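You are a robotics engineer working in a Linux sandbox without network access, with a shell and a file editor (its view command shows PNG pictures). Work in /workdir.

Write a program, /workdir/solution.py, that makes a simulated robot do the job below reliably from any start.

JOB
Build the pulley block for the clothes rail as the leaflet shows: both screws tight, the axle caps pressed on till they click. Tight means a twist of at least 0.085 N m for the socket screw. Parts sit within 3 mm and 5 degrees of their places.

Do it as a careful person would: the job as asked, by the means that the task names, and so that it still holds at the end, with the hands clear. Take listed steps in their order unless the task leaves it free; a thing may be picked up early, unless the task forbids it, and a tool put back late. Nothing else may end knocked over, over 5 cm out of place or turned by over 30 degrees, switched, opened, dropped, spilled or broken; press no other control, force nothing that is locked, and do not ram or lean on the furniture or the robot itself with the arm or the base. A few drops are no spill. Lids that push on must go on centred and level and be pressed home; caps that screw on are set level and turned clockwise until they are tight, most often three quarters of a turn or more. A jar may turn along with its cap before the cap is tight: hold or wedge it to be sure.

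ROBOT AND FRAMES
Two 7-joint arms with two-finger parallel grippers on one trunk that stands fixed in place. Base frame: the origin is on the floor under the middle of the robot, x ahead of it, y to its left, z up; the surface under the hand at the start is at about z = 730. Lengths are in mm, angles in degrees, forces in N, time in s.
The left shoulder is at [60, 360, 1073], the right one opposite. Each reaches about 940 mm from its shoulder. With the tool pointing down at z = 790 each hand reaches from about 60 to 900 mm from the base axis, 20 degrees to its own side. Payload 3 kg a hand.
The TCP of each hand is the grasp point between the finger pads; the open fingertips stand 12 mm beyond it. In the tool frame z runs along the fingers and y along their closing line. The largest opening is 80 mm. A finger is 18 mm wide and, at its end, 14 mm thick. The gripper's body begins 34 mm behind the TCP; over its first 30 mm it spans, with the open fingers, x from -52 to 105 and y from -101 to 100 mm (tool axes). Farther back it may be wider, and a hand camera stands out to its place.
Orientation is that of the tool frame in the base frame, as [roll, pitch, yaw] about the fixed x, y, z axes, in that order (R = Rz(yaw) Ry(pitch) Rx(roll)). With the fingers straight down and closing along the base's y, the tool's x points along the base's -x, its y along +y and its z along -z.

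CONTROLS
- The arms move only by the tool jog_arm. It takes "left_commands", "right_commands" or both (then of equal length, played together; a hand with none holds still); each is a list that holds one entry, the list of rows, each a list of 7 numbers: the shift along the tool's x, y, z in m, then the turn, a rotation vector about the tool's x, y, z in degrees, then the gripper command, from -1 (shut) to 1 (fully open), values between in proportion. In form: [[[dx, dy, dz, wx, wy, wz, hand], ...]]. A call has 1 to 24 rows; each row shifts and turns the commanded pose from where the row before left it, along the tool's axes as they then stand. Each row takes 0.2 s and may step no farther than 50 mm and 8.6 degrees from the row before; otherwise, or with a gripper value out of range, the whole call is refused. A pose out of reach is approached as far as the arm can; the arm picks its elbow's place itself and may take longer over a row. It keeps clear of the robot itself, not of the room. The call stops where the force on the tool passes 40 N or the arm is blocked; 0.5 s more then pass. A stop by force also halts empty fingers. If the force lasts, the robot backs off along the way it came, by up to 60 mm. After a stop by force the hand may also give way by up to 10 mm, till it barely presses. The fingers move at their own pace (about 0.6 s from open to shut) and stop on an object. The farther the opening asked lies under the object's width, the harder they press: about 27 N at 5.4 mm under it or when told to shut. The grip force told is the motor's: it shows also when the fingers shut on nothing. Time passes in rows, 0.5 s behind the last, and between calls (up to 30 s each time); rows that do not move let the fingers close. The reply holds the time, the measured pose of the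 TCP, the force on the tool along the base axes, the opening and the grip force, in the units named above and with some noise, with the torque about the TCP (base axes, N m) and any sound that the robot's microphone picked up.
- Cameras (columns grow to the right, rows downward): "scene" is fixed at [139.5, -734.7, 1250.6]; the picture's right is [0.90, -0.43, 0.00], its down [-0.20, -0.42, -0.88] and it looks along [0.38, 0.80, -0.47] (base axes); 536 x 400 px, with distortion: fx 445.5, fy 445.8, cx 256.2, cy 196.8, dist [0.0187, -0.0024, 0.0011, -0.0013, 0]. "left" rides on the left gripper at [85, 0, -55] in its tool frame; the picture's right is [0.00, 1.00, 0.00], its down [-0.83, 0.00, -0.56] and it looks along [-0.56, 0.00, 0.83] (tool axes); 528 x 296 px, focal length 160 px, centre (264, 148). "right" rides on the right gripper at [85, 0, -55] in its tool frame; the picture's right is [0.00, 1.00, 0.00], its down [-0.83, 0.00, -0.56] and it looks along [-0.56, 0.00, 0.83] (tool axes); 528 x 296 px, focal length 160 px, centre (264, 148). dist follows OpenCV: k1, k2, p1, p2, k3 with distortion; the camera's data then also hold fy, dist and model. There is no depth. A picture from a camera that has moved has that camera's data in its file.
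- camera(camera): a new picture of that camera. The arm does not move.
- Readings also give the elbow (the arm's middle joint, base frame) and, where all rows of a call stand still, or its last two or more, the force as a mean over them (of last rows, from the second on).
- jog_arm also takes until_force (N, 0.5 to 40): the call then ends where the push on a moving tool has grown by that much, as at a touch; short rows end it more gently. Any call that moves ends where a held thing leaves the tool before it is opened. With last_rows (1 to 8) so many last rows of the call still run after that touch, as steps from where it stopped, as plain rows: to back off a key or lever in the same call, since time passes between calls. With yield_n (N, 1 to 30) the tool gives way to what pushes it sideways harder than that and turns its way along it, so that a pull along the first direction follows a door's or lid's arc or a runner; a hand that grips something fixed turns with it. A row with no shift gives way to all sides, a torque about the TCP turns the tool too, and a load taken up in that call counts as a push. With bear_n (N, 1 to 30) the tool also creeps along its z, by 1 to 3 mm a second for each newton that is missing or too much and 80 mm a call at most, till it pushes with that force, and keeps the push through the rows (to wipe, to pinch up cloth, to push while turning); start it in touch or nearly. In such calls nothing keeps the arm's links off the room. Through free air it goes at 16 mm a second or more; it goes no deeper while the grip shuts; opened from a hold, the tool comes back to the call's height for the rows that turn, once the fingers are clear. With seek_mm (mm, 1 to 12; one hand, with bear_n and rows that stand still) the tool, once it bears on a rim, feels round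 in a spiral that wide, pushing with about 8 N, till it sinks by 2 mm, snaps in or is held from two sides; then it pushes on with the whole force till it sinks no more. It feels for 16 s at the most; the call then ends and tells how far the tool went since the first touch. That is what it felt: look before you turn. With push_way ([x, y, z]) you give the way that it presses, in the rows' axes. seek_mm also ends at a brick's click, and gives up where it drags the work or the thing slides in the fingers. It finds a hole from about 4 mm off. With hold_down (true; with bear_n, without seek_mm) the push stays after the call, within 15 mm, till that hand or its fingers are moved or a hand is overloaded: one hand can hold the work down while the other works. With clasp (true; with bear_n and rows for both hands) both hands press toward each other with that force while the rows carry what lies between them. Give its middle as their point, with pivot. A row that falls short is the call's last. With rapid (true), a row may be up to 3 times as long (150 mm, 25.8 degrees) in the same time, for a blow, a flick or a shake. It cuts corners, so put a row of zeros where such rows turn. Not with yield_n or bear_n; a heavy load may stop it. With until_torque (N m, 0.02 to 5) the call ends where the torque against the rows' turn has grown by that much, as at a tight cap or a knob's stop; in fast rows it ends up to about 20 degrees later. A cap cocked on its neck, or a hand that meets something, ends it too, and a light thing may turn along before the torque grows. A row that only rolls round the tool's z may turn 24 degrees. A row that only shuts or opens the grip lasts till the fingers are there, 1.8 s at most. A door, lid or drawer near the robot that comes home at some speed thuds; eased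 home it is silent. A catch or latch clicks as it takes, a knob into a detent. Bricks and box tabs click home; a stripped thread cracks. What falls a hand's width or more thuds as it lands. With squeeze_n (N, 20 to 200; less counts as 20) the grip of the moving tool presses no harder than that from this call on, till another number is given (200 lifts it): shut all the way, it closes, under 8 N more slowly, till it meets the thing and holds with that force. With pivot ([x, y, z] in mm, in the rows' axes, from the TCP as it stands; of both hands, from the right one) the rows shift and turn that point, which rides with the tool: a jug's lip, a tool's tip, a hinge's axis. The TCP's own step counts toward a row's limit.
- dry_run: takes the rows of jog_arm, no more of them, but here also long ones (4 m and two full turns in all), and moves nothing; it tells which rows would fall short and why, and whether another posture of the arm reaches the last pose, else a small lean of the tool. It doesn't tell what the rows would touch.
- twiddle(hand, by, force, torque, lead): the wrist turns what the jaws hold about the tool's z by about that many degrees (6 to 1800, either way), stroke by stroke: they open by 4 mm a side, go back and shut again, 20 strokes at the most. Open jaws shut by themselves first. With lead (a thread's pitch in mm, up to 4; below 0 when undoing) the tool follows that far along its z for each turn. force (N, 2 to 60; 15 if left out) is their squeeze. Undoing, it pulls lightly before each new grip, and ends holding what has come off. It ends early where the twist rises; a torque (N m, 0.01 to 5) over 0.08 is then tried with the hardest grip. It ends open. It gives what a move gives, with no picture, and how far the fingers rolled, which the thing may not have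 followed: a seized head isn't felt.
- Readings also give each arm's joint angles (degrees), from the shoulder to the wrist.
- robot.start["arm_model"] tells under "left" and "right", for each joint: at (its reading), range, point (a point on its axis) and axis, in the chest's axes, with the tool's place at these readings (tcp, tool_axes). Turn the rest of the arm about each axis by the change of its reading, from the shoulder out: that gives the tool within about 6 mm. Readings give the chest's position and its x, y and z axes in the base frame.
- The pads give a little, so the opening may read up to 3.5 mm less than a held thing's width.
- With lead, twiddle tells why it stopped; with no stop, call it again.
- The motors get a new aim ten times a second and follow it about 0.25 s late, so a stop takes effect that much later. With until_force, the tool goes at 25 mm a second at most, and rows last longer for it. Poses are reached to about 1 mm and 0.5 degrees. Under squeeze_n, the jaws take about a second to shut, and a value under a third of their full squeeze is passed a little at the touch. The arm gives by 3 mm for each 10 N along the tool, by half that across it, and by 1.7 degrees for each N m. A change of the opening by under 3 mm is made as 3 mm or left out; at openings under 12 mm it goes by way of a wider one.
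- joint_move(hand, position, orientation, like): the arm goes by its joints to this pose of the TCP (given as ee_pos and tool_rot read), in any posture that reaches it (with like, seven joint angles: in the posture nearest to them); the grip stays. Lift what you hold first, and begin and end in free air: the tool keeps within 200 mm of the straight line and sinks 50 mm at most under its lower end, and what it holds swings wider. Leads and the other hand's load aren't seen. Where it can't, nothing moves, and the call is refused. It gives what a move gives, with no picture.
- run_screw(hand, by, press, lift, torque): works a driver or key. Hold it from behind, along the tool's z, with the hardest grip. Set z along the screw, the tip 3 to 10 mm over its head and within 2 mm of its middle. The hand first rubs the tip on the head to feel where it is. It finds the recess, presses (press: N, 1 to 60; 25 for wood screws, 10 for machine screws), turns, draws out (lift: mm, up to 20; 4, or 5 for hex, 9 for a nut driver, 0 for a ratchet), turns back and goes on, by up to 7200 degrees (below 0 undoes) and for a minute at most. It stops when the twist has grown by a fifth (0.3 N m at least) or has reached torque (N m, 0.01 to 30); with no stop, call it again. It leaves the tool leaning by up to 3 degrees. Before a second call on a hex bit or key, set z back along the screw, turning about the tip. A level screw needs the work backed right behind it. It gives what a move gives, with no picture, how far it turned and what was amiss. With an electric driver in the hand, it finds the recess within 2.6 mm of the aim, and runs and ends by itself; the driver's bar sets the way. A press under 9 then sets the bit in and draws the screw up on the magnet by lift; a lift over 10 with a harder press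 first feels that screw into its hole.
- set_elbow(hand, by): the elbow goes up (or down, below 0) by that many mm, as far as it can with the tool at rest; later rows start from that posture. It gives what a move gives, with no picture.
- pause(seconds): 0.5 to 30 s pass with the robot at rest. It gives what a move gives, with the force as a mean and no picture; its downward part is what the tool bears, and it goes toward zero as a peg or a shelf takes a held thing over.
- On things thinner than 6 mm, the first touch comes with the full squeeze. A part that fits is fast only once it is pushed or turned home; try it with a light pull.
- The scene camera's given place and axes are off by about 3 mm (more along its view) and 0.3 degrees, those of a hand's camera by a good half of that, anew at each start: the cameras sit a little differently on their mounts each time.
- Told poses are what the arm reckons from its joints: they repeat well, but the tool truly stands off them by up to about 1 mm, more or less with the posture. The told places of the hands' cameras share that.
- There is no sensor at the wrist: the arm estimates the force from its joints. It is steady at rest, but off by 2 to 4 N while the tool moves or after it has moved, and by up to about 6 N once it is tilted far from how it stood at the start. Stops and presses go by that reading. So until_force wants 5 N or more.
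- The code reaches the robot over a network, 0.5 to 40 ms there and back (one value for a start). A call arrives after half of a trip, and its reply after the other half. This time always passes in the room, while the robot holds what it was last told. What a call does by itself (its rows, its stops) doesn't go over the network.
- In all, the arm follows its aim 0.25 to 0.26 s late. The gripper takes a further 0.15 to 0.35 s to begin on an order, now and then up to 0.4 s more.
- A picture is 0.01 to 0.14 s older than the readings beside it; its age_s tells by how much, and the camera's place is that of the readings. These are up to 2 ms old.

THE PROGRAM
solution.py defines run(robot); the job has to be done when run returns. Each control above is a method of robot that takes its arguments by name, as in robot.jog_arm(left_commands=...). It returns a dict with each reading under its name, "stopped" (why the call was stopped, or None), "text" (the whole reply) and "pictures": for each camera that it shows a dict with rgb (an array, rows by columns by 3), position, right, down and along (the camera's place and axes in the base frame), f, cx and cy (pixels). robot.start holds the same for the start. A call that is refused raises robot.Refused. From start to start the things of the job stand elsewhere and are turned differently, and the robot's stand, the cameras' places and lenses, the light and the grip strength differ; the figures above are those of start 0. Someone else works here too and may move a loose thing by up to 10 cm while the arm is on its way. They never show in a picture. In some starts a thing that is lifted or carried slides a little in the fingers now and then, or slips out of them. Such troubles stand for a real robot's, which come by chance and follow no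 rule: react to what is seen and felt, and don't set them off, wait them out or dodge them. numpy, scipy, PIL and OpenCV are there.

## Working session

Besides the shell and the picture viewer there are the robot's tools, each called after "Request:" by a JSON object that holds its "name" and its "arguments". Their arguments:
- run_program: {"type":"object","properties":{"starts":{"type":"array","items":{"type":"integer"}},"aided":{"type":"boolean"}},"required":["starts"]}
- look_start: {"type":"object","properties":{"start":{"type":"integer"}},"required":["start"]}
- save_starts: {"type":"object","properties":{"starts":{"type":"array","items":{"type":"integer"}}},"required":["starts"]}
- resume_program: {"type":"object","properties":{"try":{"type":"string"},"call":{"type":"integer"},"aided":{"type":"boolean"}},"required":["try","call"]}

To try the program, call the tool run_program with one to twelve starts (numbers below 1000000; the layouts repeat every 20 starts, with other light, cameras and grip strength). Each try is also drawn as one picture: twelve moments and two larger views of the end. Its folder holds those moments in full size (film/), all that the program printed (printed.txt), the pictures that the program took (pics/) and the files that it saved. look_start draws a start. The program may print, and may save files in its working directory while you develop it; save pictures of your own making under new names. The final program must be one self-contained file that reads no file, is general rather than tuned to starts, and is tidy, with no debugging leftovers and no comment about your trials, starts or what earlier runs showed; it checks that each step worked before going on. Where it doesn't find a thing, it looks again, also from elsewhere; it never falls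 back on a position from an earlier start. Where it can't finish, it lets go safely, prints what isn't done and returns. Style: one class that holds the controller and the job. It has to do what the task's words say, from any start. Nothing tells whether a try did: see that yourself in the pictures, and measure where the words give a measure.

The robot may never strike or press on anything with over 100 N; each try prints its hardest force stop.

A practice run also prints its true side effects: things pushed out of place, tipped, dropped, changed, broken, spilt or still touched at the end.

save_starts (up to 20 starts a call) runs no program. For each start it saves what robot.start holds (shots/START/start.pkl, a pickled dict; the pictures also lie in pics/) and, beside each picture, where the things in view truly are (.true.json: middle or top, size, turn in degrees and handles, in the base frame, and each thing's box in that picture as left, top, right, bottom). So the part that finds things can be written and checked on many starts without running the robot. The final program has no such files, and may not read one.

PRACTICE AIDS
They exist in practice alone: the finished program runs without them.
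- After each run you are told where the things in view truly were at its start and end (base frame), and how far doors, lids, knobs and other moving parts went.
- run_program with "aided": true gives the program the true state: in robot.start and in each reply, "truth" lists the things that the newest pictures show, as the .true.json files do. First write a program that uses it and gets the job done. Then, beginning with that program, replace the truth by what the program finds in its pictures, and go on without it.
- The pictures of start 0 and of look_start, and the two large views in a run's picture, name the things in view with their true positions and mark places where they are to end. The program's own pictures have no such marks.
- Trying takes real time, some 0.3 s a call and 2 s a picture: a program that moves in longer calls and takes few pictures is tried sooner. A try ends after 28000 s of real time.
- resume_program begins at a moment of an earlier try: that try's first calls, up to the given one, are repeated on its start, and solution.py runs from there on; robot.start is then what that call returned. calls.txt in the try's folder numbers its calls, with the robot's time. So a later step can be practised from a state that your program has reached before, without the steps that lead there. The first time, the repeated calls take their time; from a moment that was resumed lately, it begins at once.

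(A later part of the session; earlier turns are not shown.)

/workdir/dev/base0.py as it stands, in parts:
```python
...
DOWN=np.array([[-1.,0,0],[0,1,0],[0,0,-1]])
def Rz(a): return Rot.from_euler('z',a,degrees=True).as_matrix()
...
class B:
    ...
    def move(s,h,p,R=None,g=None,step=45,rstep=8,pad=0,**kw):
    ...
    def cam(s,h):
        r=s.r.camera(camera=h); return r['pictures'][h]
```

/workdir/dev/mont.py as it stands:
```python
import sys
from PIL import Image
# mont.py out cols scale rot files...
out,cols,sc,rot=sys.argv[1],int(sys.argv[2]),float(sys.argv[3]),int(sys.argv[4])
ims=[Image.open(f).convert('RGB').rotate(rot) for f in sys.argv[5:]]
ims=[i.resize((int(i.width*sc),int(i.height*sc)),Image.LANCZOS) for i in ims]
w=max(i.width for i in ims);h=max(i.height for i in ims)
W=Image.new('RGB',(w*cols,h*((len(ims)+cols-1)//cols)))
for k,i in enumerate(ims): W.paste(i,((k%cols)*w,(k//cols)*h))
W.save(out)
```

View /workdir/a.png

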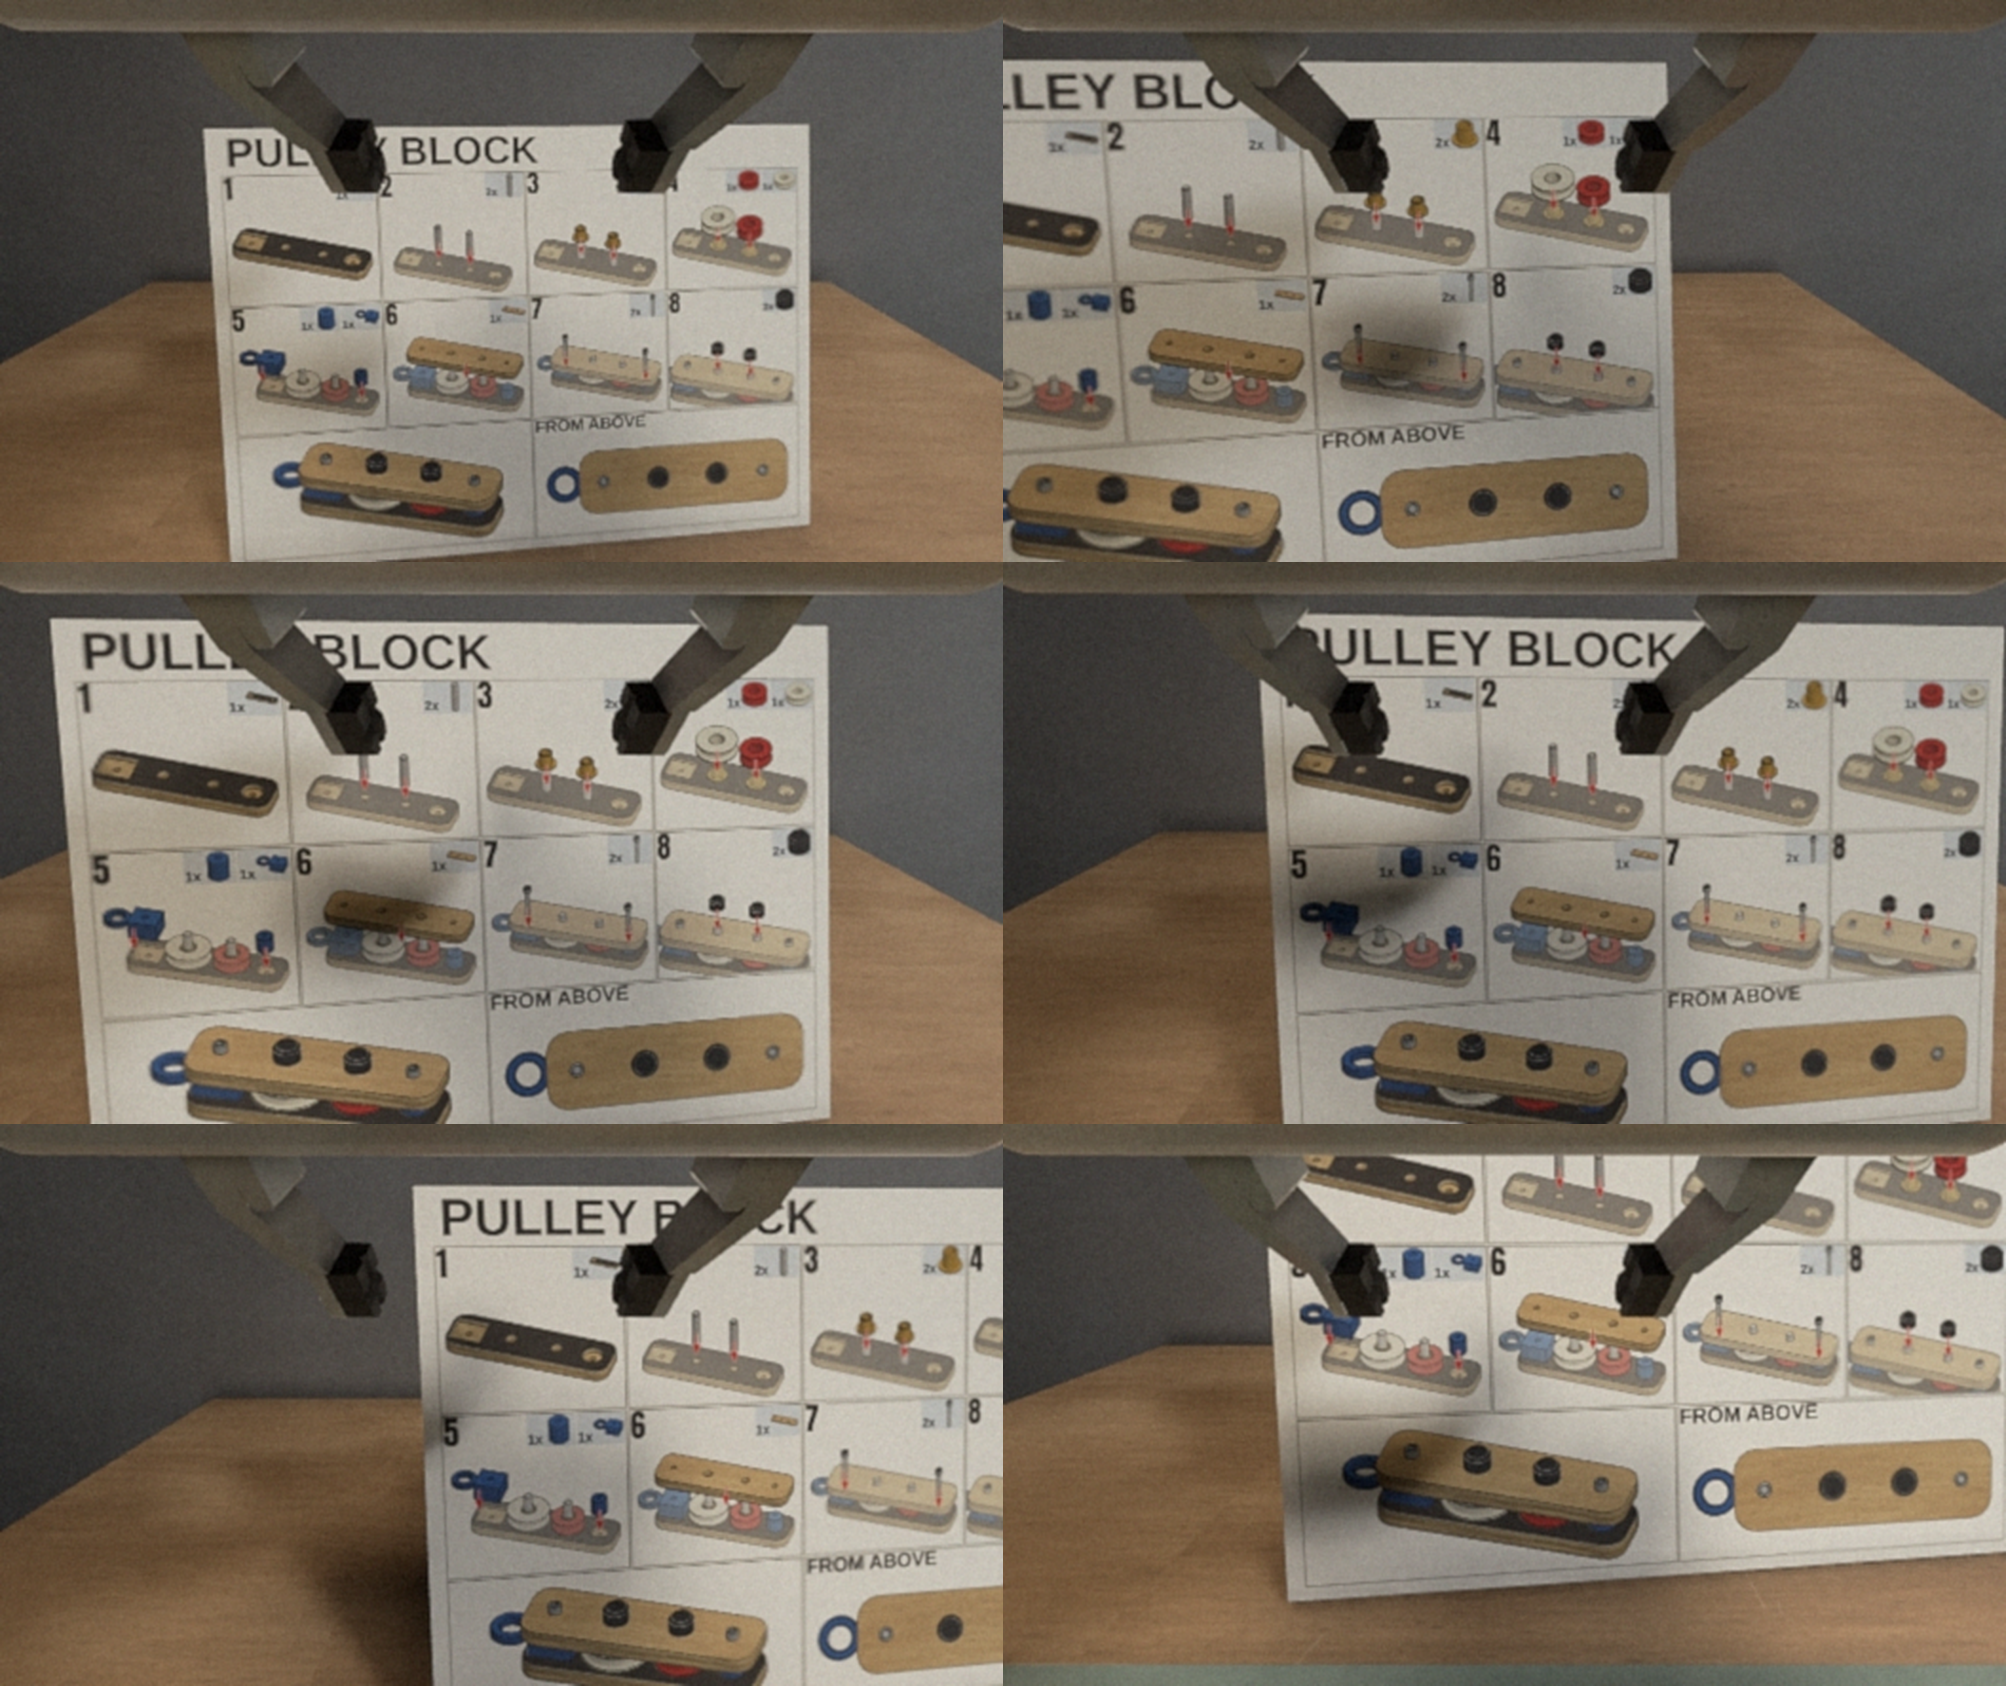

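```bash
cd /workdir; P=runs/002_start0/pics; python3 dev/mont.py a.png 2 1.9 180 $P/025_right.png $P/027_right.png $P/029_right.png $P/031_right.png $P/033_right.png $P/036_right.png;  python3 dev/mont.py b.png 2 1.9 180 $P/038_right.png $P/040_right.png $P/045_right.png $P/049_left.png $P/051_left.png $P/056_left.png
```

```text
(no output)
```

View /workdir/a.png

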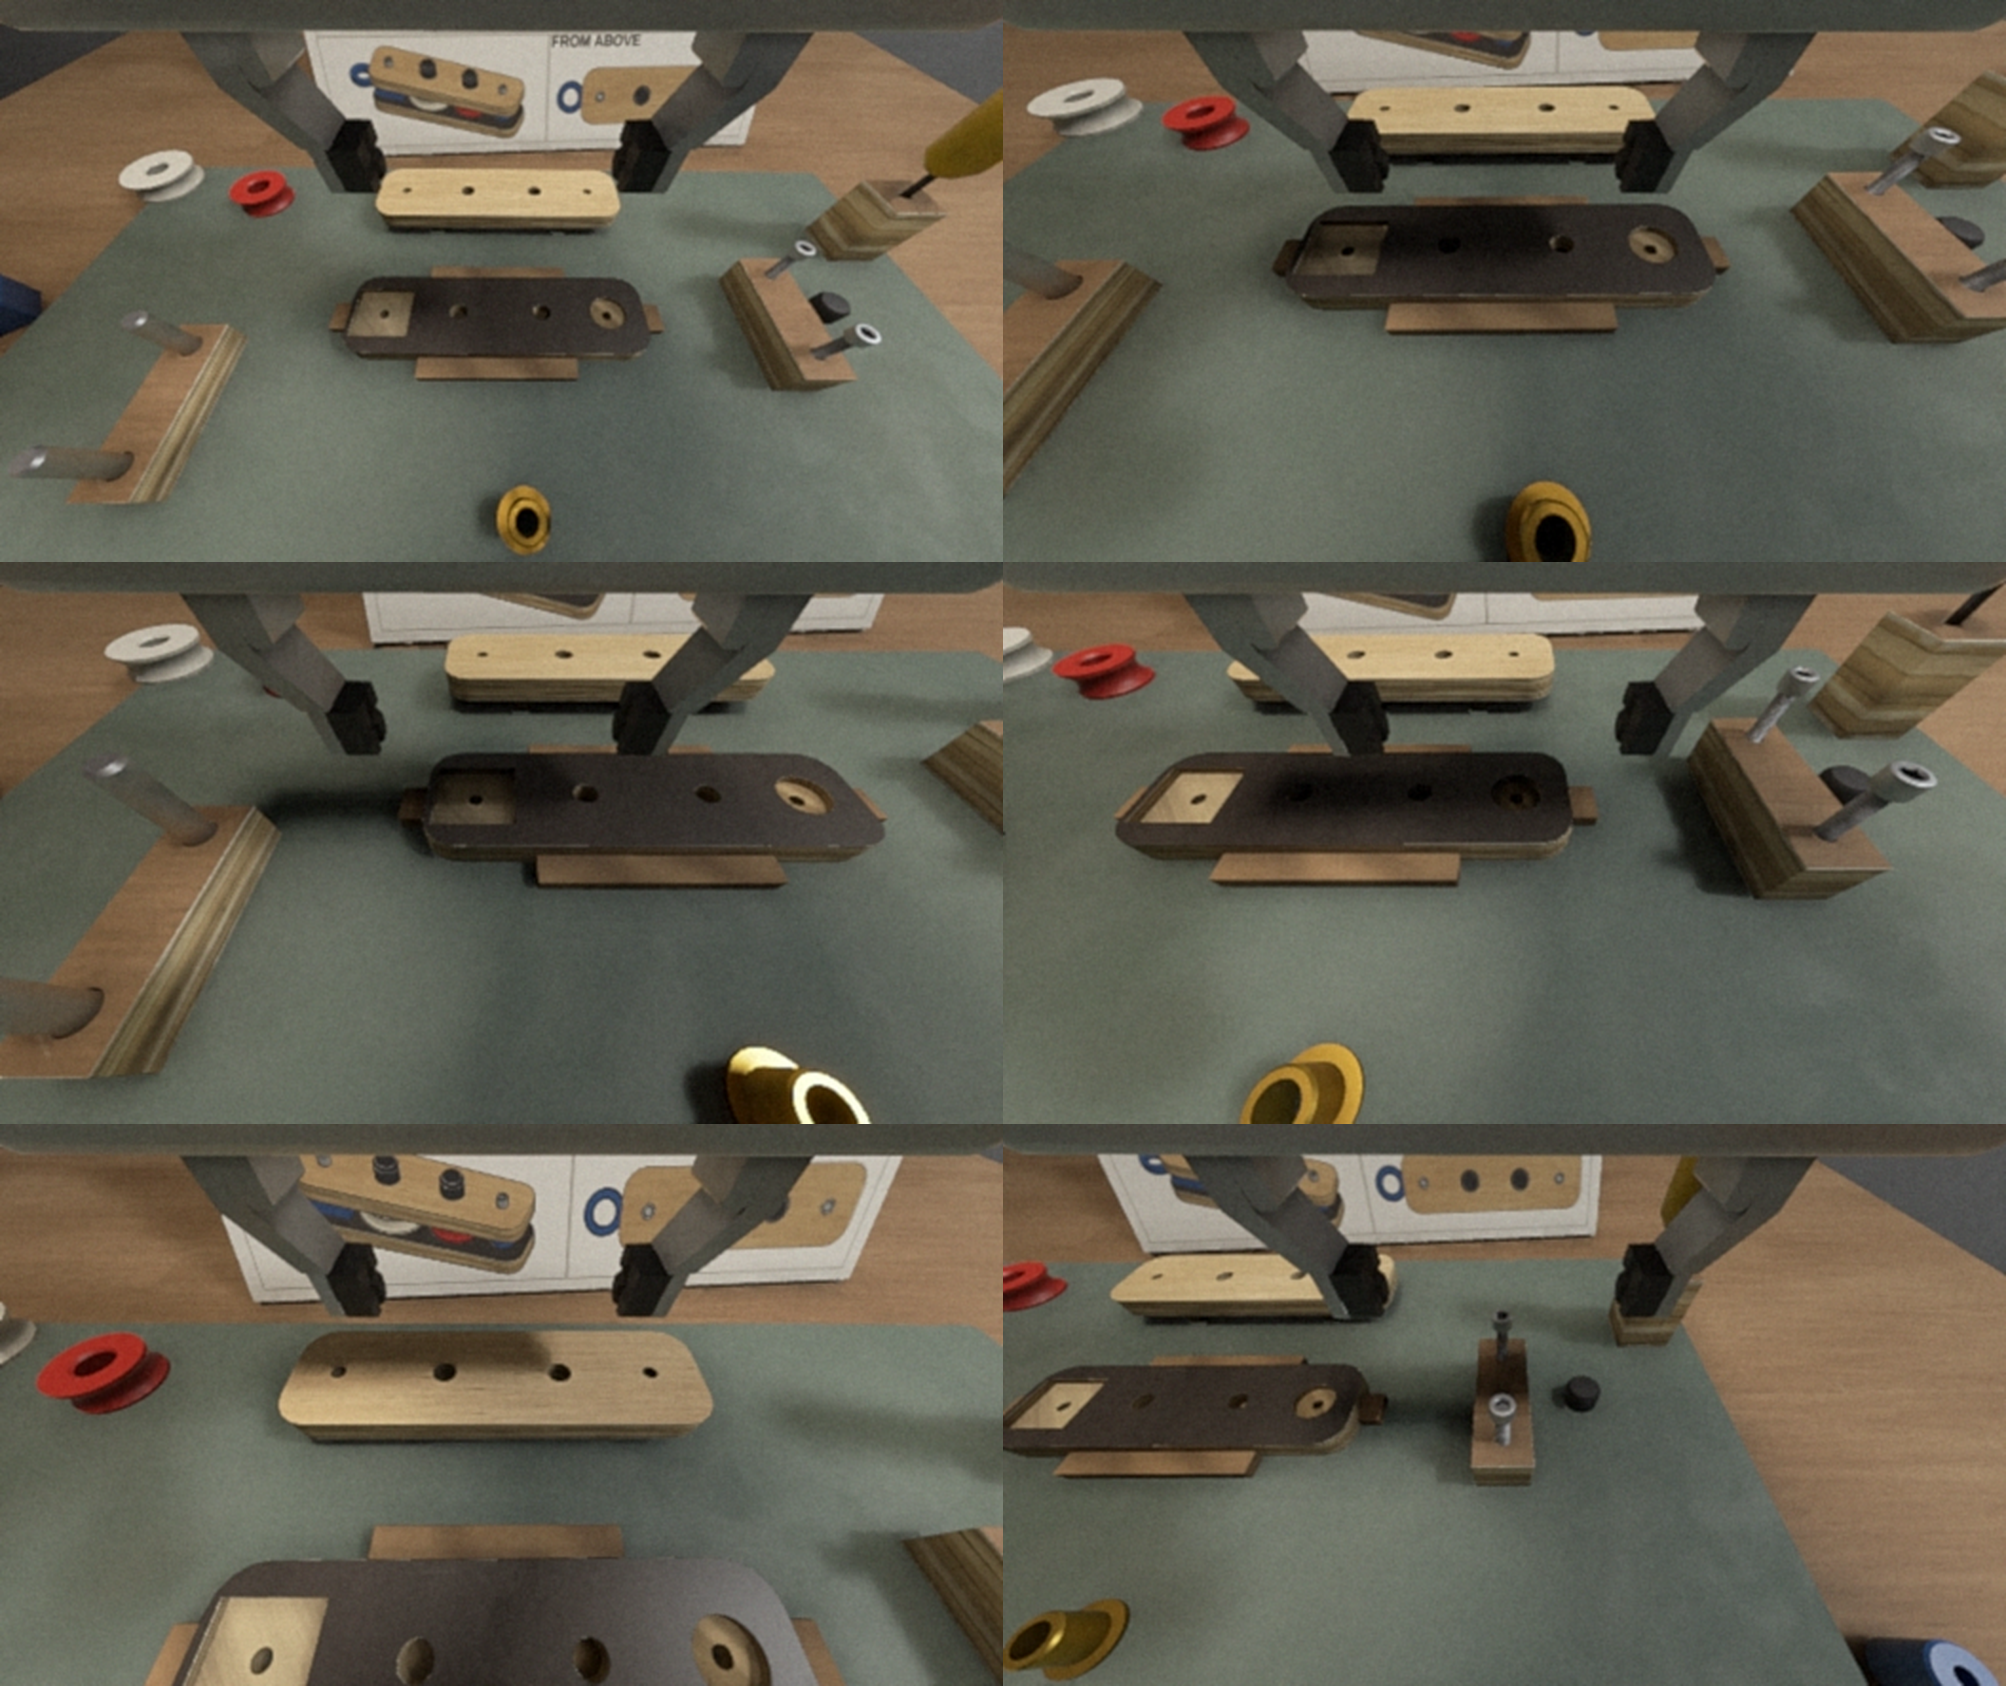

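View /workdir/b.png

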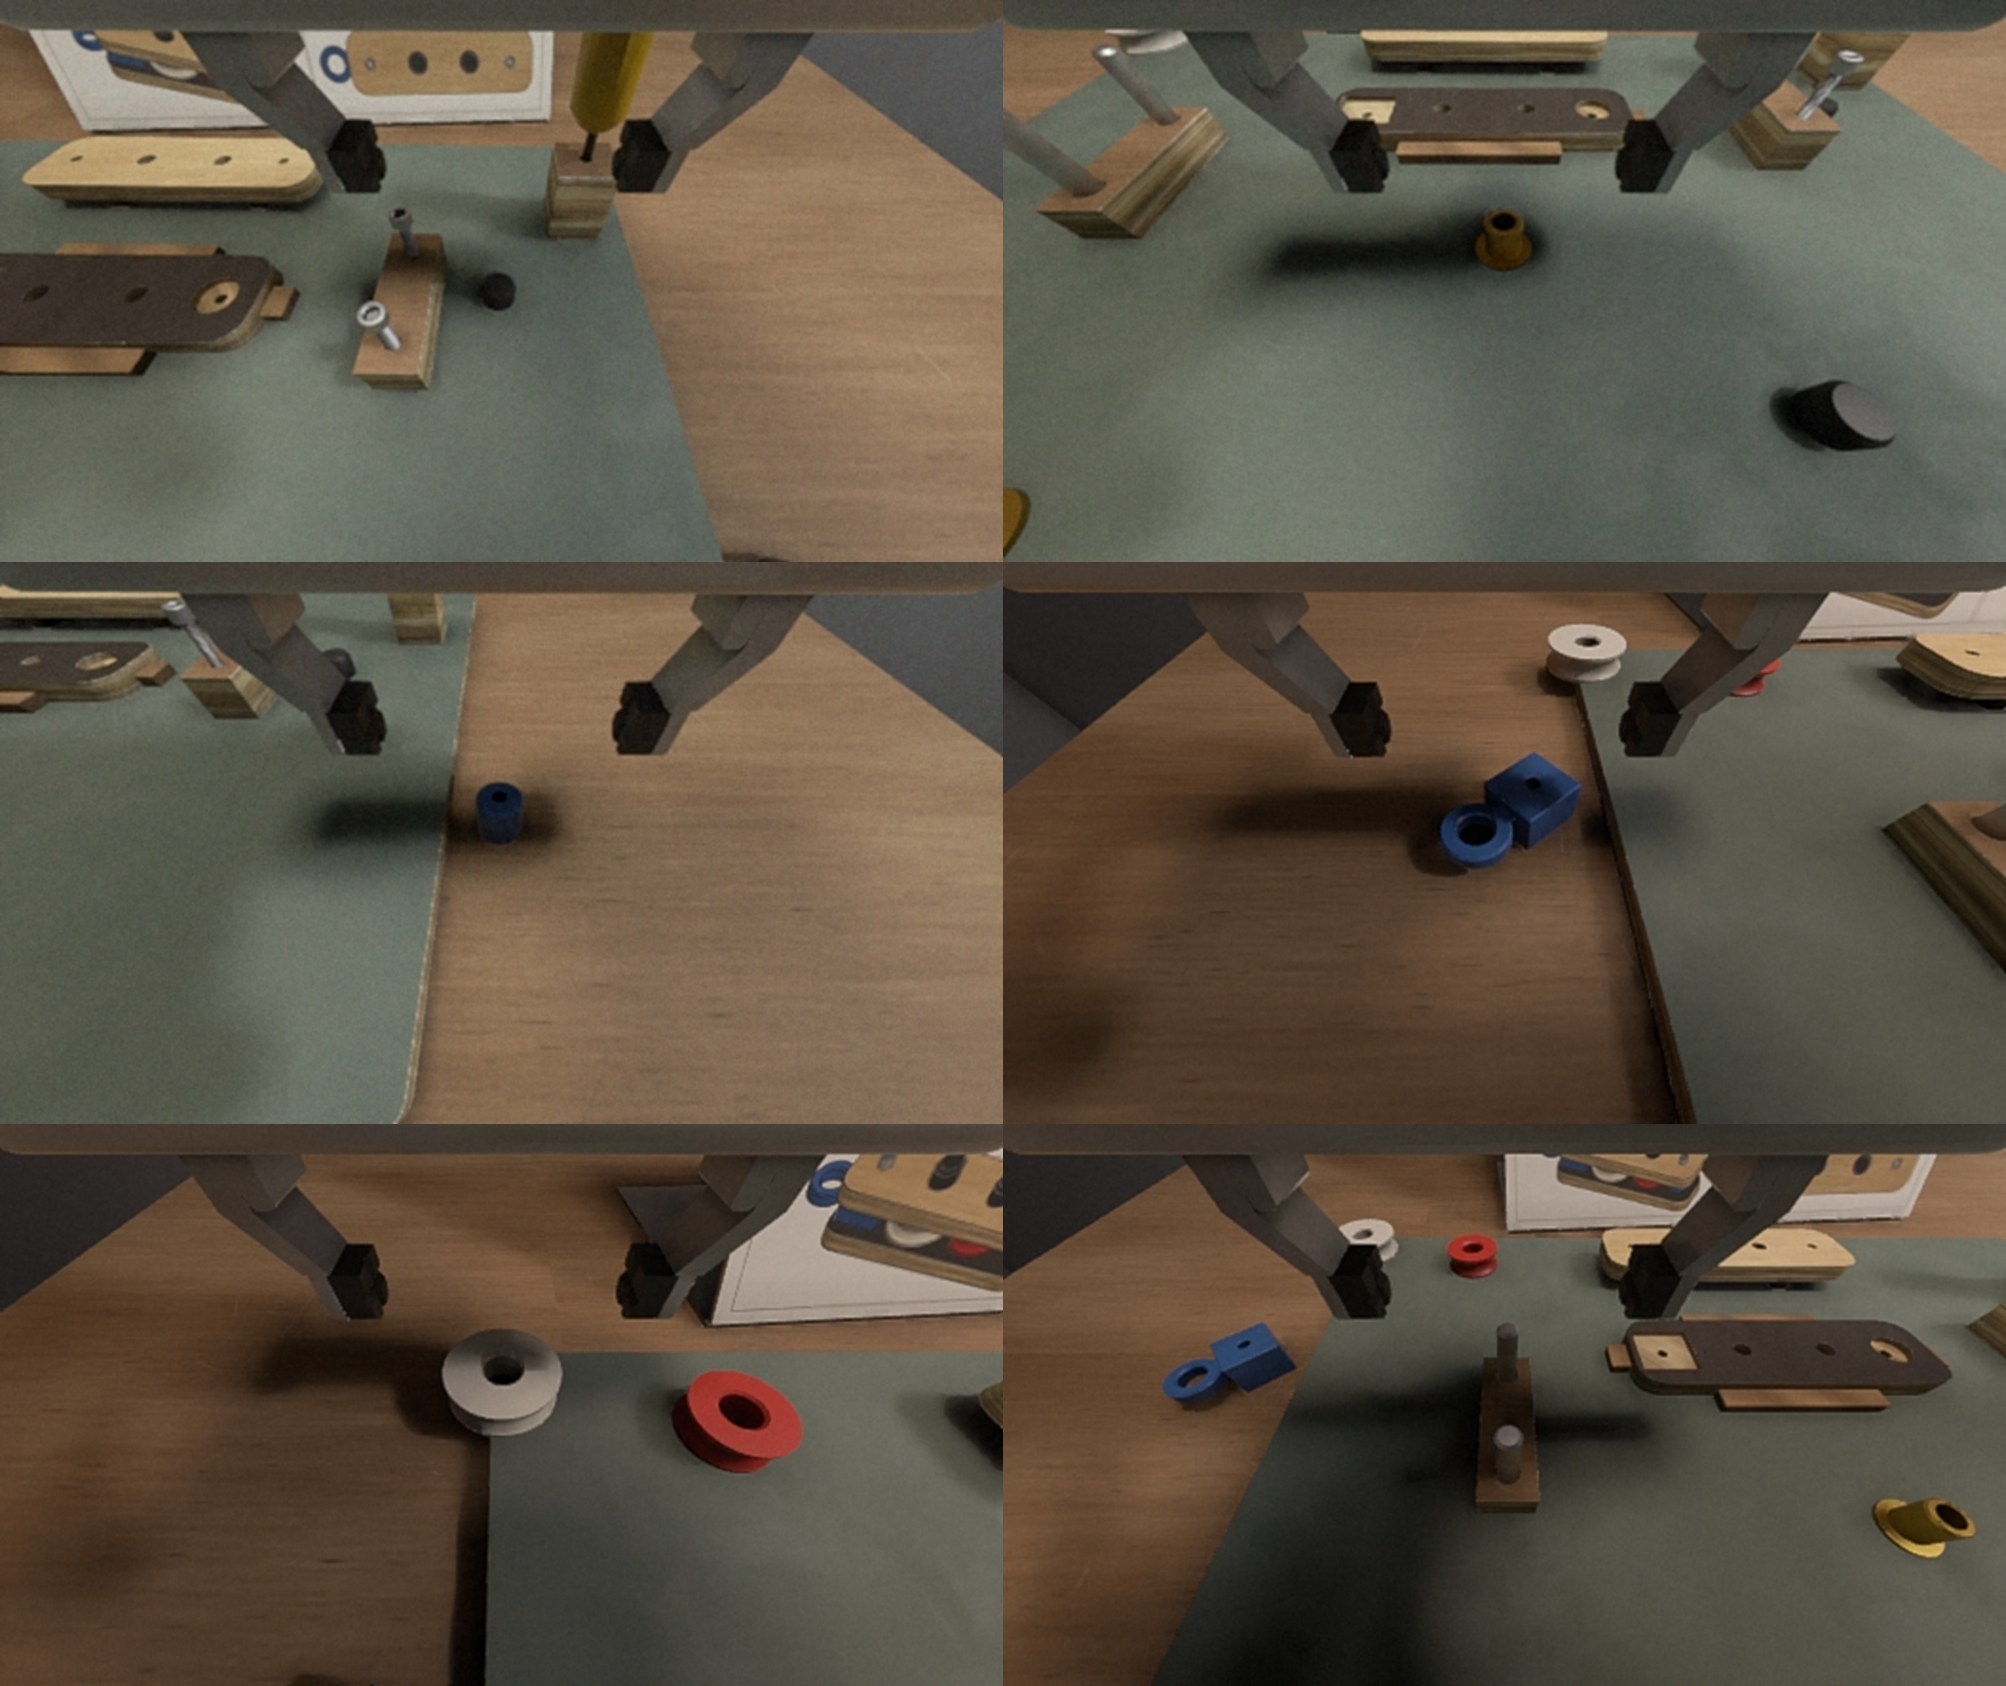

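```bash
cd /workdir; cat > dev/vt.py <<'EOF'
import numpy as np, cv2, json, pickle
from PIL import Image
def load(path):
    d=json.load(open(path+'.json')); d={k:(np.array(v) if isinstance(v,list) else v) for k,v in d.items()}
    d['rgb']=np.array(Image.open(path+'.png').convert('RGB')); return d
def proj(c,P):
    q=np.asarray(P,float)-c['position']; z=q@c['along']; x=q@c['right']/z; y=q@c['down']/z
    if 'dist' in c:
        k1,k2,p1,p2,k3=c['dist']; r2=x*x+y*y; s=1+k1*r2+k2*r2*r2+k3*r2**3
        x,y=x*s+2*p1*x*y+p2*(r2+2*x*x),y*s+p1*(r2+2*y*y)+2*p2*x*y
    return np.stack([c['cx']+c['f']*x,c['cy']+c.get('fy',c['f'])*y],-1)
def ortho(c,x,y,z,hx,hy,s=6,grid=10,gain=1.0,off=-0.5):
    xs=x+hx-(np.arange(int(2*hx*s))+.5)/s; ys=y+hy-(np.arange(int(2*hy*s))+.5)/s
    X,Y=np.meshgrid(xs,ys,indexing='ij'); uv=proj(c,np.stack([X,Y,0*X+z],-1)).astype(np.float32)+off
    im=cv2.remap(c['rgb'],uv[...,0],uv[...,1],cv2.INTER_CUBIC)
    im=np.clip(255*(im/255.)**(1/gain),0,255).astype(np.uint8)
    if grid:
        for gx in np.arange(-(hx//grid)*grid,hx+.1,grid):
            for gy in np.arange(-(hy//grid)*grid,hy+.1,grid):
                cv2.drawMarker(im,(int((hy-gy)*s),int((hx-gx)*s)),(255,0,0) if gx==0 or gy==0 else (0,255,255),cv2.MARKER_CROSS,5,1)
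    return im
def save(n,ims,cols=1):
    h=max(i.shape[0] for i in ims); w=max(i.shape[1] for i in ims)
    W=np.zeros((h*((len(ims)+cols-1)//cols),w*cols,3),np.uint8)
    for k,i in enumerate(ims):
        if i.ndim==2: i=np.dstack([i]*3)
        W[(k//cols)*h:(k//cols)*h+i.shape[0],(k%cols)*w:(k%cols)*w+i.shape[1]]=i
    Image.fromarray(W).save(n)
EOF
python3 -c "
import sys; sys.path.insert(0,'dev')
from vt import *
P='runs/002_start0/pics/'
save('a.png',[ortho(load(P+'027_right'),475,0,754,40,110,7,gain=1.6),ortho(load(P+'025_right'),475,0,754,40,110,7,gain=1.6),ortho(load(P+'033_right'),573,0,764,40,110,7)])
"
```

```text
(no output)
```

View /workdir/a.png

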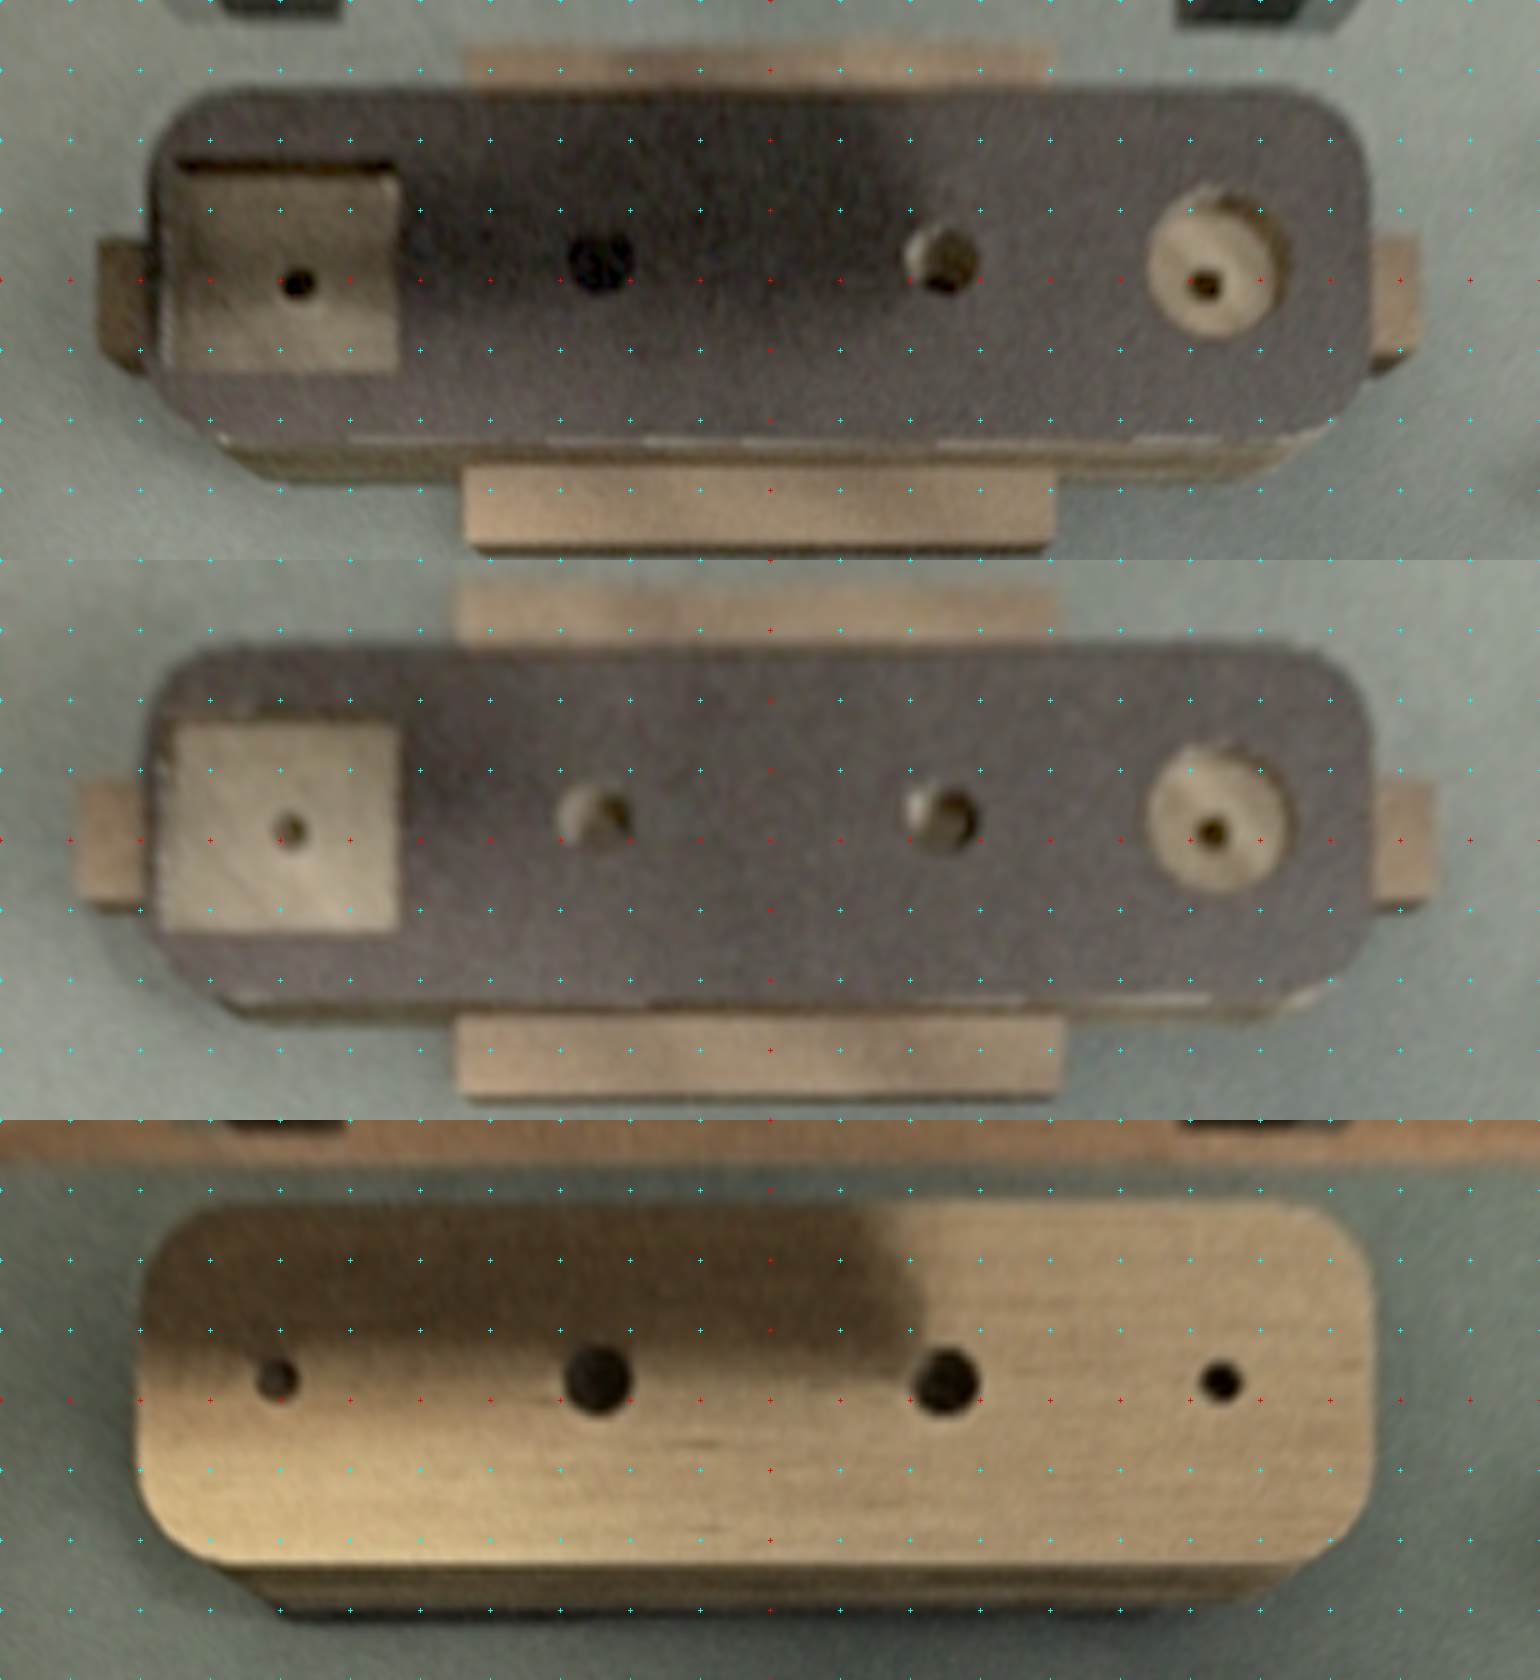

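```bash
cd /workdir; cat dev/base0.py > solution.py; cat >> solution.py <<'EOF'
def run(robot):
    b=B(robot)
    b.move('right',[450,-330,1000],DOWN)
    h='left'
    b.move(h,[475,25,850],DOWN)
    for i in range(3):
        b.last=robot.jog_arm(left_commands=[[[0,0,0,0,0,0,1]]]); print('zero',b.last['left_ee_pos'],b.last['left_tool_rot'])
    for i in range(4): b.move(h,[475,25,850],DOWN)
    for d in (1,2,5,10,20):
        b.move(h,[475+d,25,850],DOWN)
        b.move(h,[475,25,850],DOWN)
    b.move(h,[475,25,820],DOWN,step=5)
    b.move(h,[475,25,850],DOWN,step=5,pad=2)
    b.move(h,[475,25,820],DOWN,step=30,pad=3)
    b.move(h,[475,25,850],DOWN,step=30,pad=3)
    b.move(h,[475,25,820],DOWN,step=5,until_force=6)
    pics=[]
    for h in ('left','right'):
        for yaw in (0,-45,-90,45,90):
            b.move(h,[520,0,830],Rz(yaw)@DOWN)
            print(b.last[h+'_joint angles'],b.last[h+" joints allow a turn about the tool's z of"])
            pics.append(b.cam(h))
        b.move(h,[573,0,810],DOWN); pics.append(b.cam(h))
        b.move(h,[600,0,830],DOWN); pics.append(b.cam(h))
        b.move(h,[475,0,800],DOWN); pics.append(b.cam(h))
        b.move(h,[475,0,800],DOWN,g=-1,pad=4); pics.append(b.cam(h))
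        b.move(h,[475,0,800],DOWN,g=0,pad=4); pics.append(b.cam(h))
        b.move(h,[450,330 if h=='left' else -330,1000],DOWN,g=1)
    pickle.dump(pics,open('pics.pkl','wb'))
EOF
```

```text
(no output)
```

Request:
{"name": "run_program", "arguments": {"starts": [0], "aided": true}}

```text
start 0: the program ran to its end; ended at 68 s after 66 calls; force stops 0; side effects: none; picture: runs/003_start0/film.png
truly, at the start (base frame, mm): upper cheek middle [573.0, 1.0, 758.0], turned -90.0 degrees; axle middle [395.0, 165.0, 769.0], turned -90.0 degrees; flanged bush middle [277.0, 128.0, 751.0], turned 54.0 degrees; large sheave middle [606.0, 285.0, 749.0], turned -171.0 degrees; axle middle [450.0, 165.0, 769.0], turned -90.0 degrees; flanged bush middle [376.0, -12.0, 751.0], turned 100.0 degrees; small sheave middle [585.0, 192.0, 749.0], turned 137.0 degrees; hanging eye middle [471.0, 339.0, 741.0], turned -49.0 degrees; spacer middle [364.0, -314.0, 741.0], turned 142.0 degrees; axle cap middle [306.0, -115.0, 748.0], turned -177.0 degrees; socket screw middle [445.0, -165.0, 769.0], turned -90.0 degrees; axle cap middle [483.0, -209.0, 748.0], turned 33.0 degrees; socket screw middle [495.0, -165.0, 769.0], turned -90.0 degrees; hex screwdriver middle [540.0, -255.0, 815.0], turned -90.0 degrees; lower cheek middle [475.0, 1.0, 748.0], turned -90.0 degrees; pulley board middle [445.0, 0.0, 760.0], turned -90.0 degrees
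truly, at the end (base frame, mm): upper cheek middle [573.0, 1.0, 758.0], turned -90.0 degrees; axle middle [395.0, 165.0, 769.0], turned -90.0 degrees; flanged bush middle [277.0, 128.0, 751.0], turned 54.0 degrees; large sheave middle [606.0, 285.0, 749.0], turned -171.0 degrees; axle middle [450.0, 165.0, 769.0], turned -90.0 degrees; flanged bush middle [376.0, -12.0, 751.0], turned 100.0 degrees; small sheave middle [585.0, 192.0, 749.0], turned 137.0 degrees; hanging eye middle [471.0, 339.0, 741.0], turned -49.0 degrees; spacer middle [364.0, -314.0, 741.0], turned 142.0 degrees; axle cap middle [306.0, -115.0, 748.0], turned -177.0 degrees; socket screw middle [445.0, -165.0, 769.0], turned -90.0 degrees; axle cap middle [483.0, -209.0, 748.0], turned 33.0 degrees; socket screw middle [495.0, -165.0, 769.0], turned -90.0 degrees; hex screwdriver middle [540.0, -255.0, 815.0], turned -90.0 degrees; lower cheek middle [475.0, 1.0, 748.0], turned -90.0 degrees; pulley board middle [445.0, 0.0, 760.0], turned -90.0 degrees
[1.5, -1.2, -0.7] w 80.0 None t 29.6
[9.2, 31.3, 28.5, 118.7, -25.4, 35.9, -34.8] [190.0, -210.0]
move left [520.   0. 830.] err [-0.4  0.8 -0.2] [-0.    0.14  0.5 ] F [1.6, -1.0, 0.2] w 80.0 None t 33.5
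[35.0, 27.5, 3.0, 119.8, -2.3, 32.9, 85.0] [330.0, -70.0]
move left [520.   0. 830.] err [ 0.7 -0.2  0.2] [-0.1  0.1  0.2] F [2.1, -0.9, -0.4] w 80.0 None t 35.4
[53.5, 28.6, -15.2, 119.3, 13.3, 33.7, 119.1] [360.0, -30.0]
move left [573.   0. 810.] err [-0.6 -1.3 -0.2] [-0.  -0.1 -0.3] F [1.0, -0.9, -0.6] w 80.0 None t 38.3
move left [600.   0. 830.] err [ 0.   0.2 -0.7] [ 0.  -0.  -0.4] F [1.1, 0.1, -0.2] w 80.0 None t 39.1
move left [475.   0. 800.] err [-0.1 -1.1  0.9] [ 0.  -0.2  0.1] F [2.0, -0.3, -0.2] w 80.0 None t 40.4
move left [475.   0. 800.] err [ 0.6  0.6 -0.3] [-0.4  0.1  0.1] F [2.2, -1.0, 0.2] w 0.0 None t 42.0
move left [475.   0. 800.] err [-0.8  0.1 -0.3] [ 0.  -0.1  0.1] F [2.8, -0.5, -0.2] w 40.0 None t 43.5
move left [ 450.  330. 1000.] err [ 1.  -0.2  2.2] [ 0.   0.1 -0. ] F [1.0, -1.1, -0.9] w 80.0 None t 45.9
move right [520.   0. 830.] err [ 0.4 -0.  -0.2] [-0.2  0.1 -0.1] F [-1.1, 1.0, -0.4] w 80.0 None t 48.2
[28.4, 28.0, 9.5, 119.4, -8.2, 33.4, 43.7] [120.0, -280.0]
move right [520.   0. 830.] err [-0.2 -0.1  0.1] [0.21 0.21 0.1 ] F [0.1, -0.2, 0.3] w 80.0 None t 50.0
[36.8, 27.4, 1.2, 119.8, -0.6, 32.7, 83.3] [70.0, -330.0]
move right [520.   0. 830.] err [-0.6 -0.3  0.4] [ 0.1 -0.5 -0.1] F [-1.4, 0.1, -1.1] w 80.0 None t 51.8
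[55.0, 28.5, -16.5, 119.9, 14.0, 32.9, 118.8] [30.0, -360.0]
move right [520.   0. 830.] err [ 0.   0.4 -0.2] [-0.21  0.21  0.1 ] F [-0.7, -0.1, -0.8] w 80.0 None t 55.7
[31.6, 27.8, 6.3, 119.4, -5.5, 33.4, -3.3] [160.0, -240.0]
move right [520.   0. 830.] err [-1.2 -0.   0.2] [ 0.  -0.   0.3] F [-1.0, 1.2, 0.5] w 80.0 None t 57.5
[22.8, 28.4, 15.0, 119.7, -13.0, 33.4, -43.3] [210.0, -190.0]
move right [573.   0. 810.] err [ 0.5 -0.2 -0.9] [ 0.1  0.1 -0.4] F [-0.4, 0.6, 2.1] w 80.0 None t 60.5
move right [600.   0. 830.] err [-0.5  0.4  0.1] [-0.   0.2  0.3] F [-0.2, 1.4, -0.1] w 80.0 None t 61.2
move right [475.   0. 800.] err [ 0.9 -1.2  0.2] [ 0.  -0.5  0.1] F [0.6, -0.6, 0.9] w 80.0 None t 62.4
move right [475.   0. 800.] err [-0.1  0.7 -1. ] [ 0.1 -0.  -0.2] F [0.4, -0.4, -0.6] w 0.0 None t 64.0
move right [475.   0. 800.] err [-0.3  0.7  0.1] [ 0.1 -0.  -0.2] F [0.0, -0.3, -0.2] w 40.0 None t 65.5
move right [ 450. -330. 1000.] err [1.1 0.4 1.4] [0.1 0.  0.1] F [-0.1, 1.2, 0.1] w 80.0 None t 67.9
```

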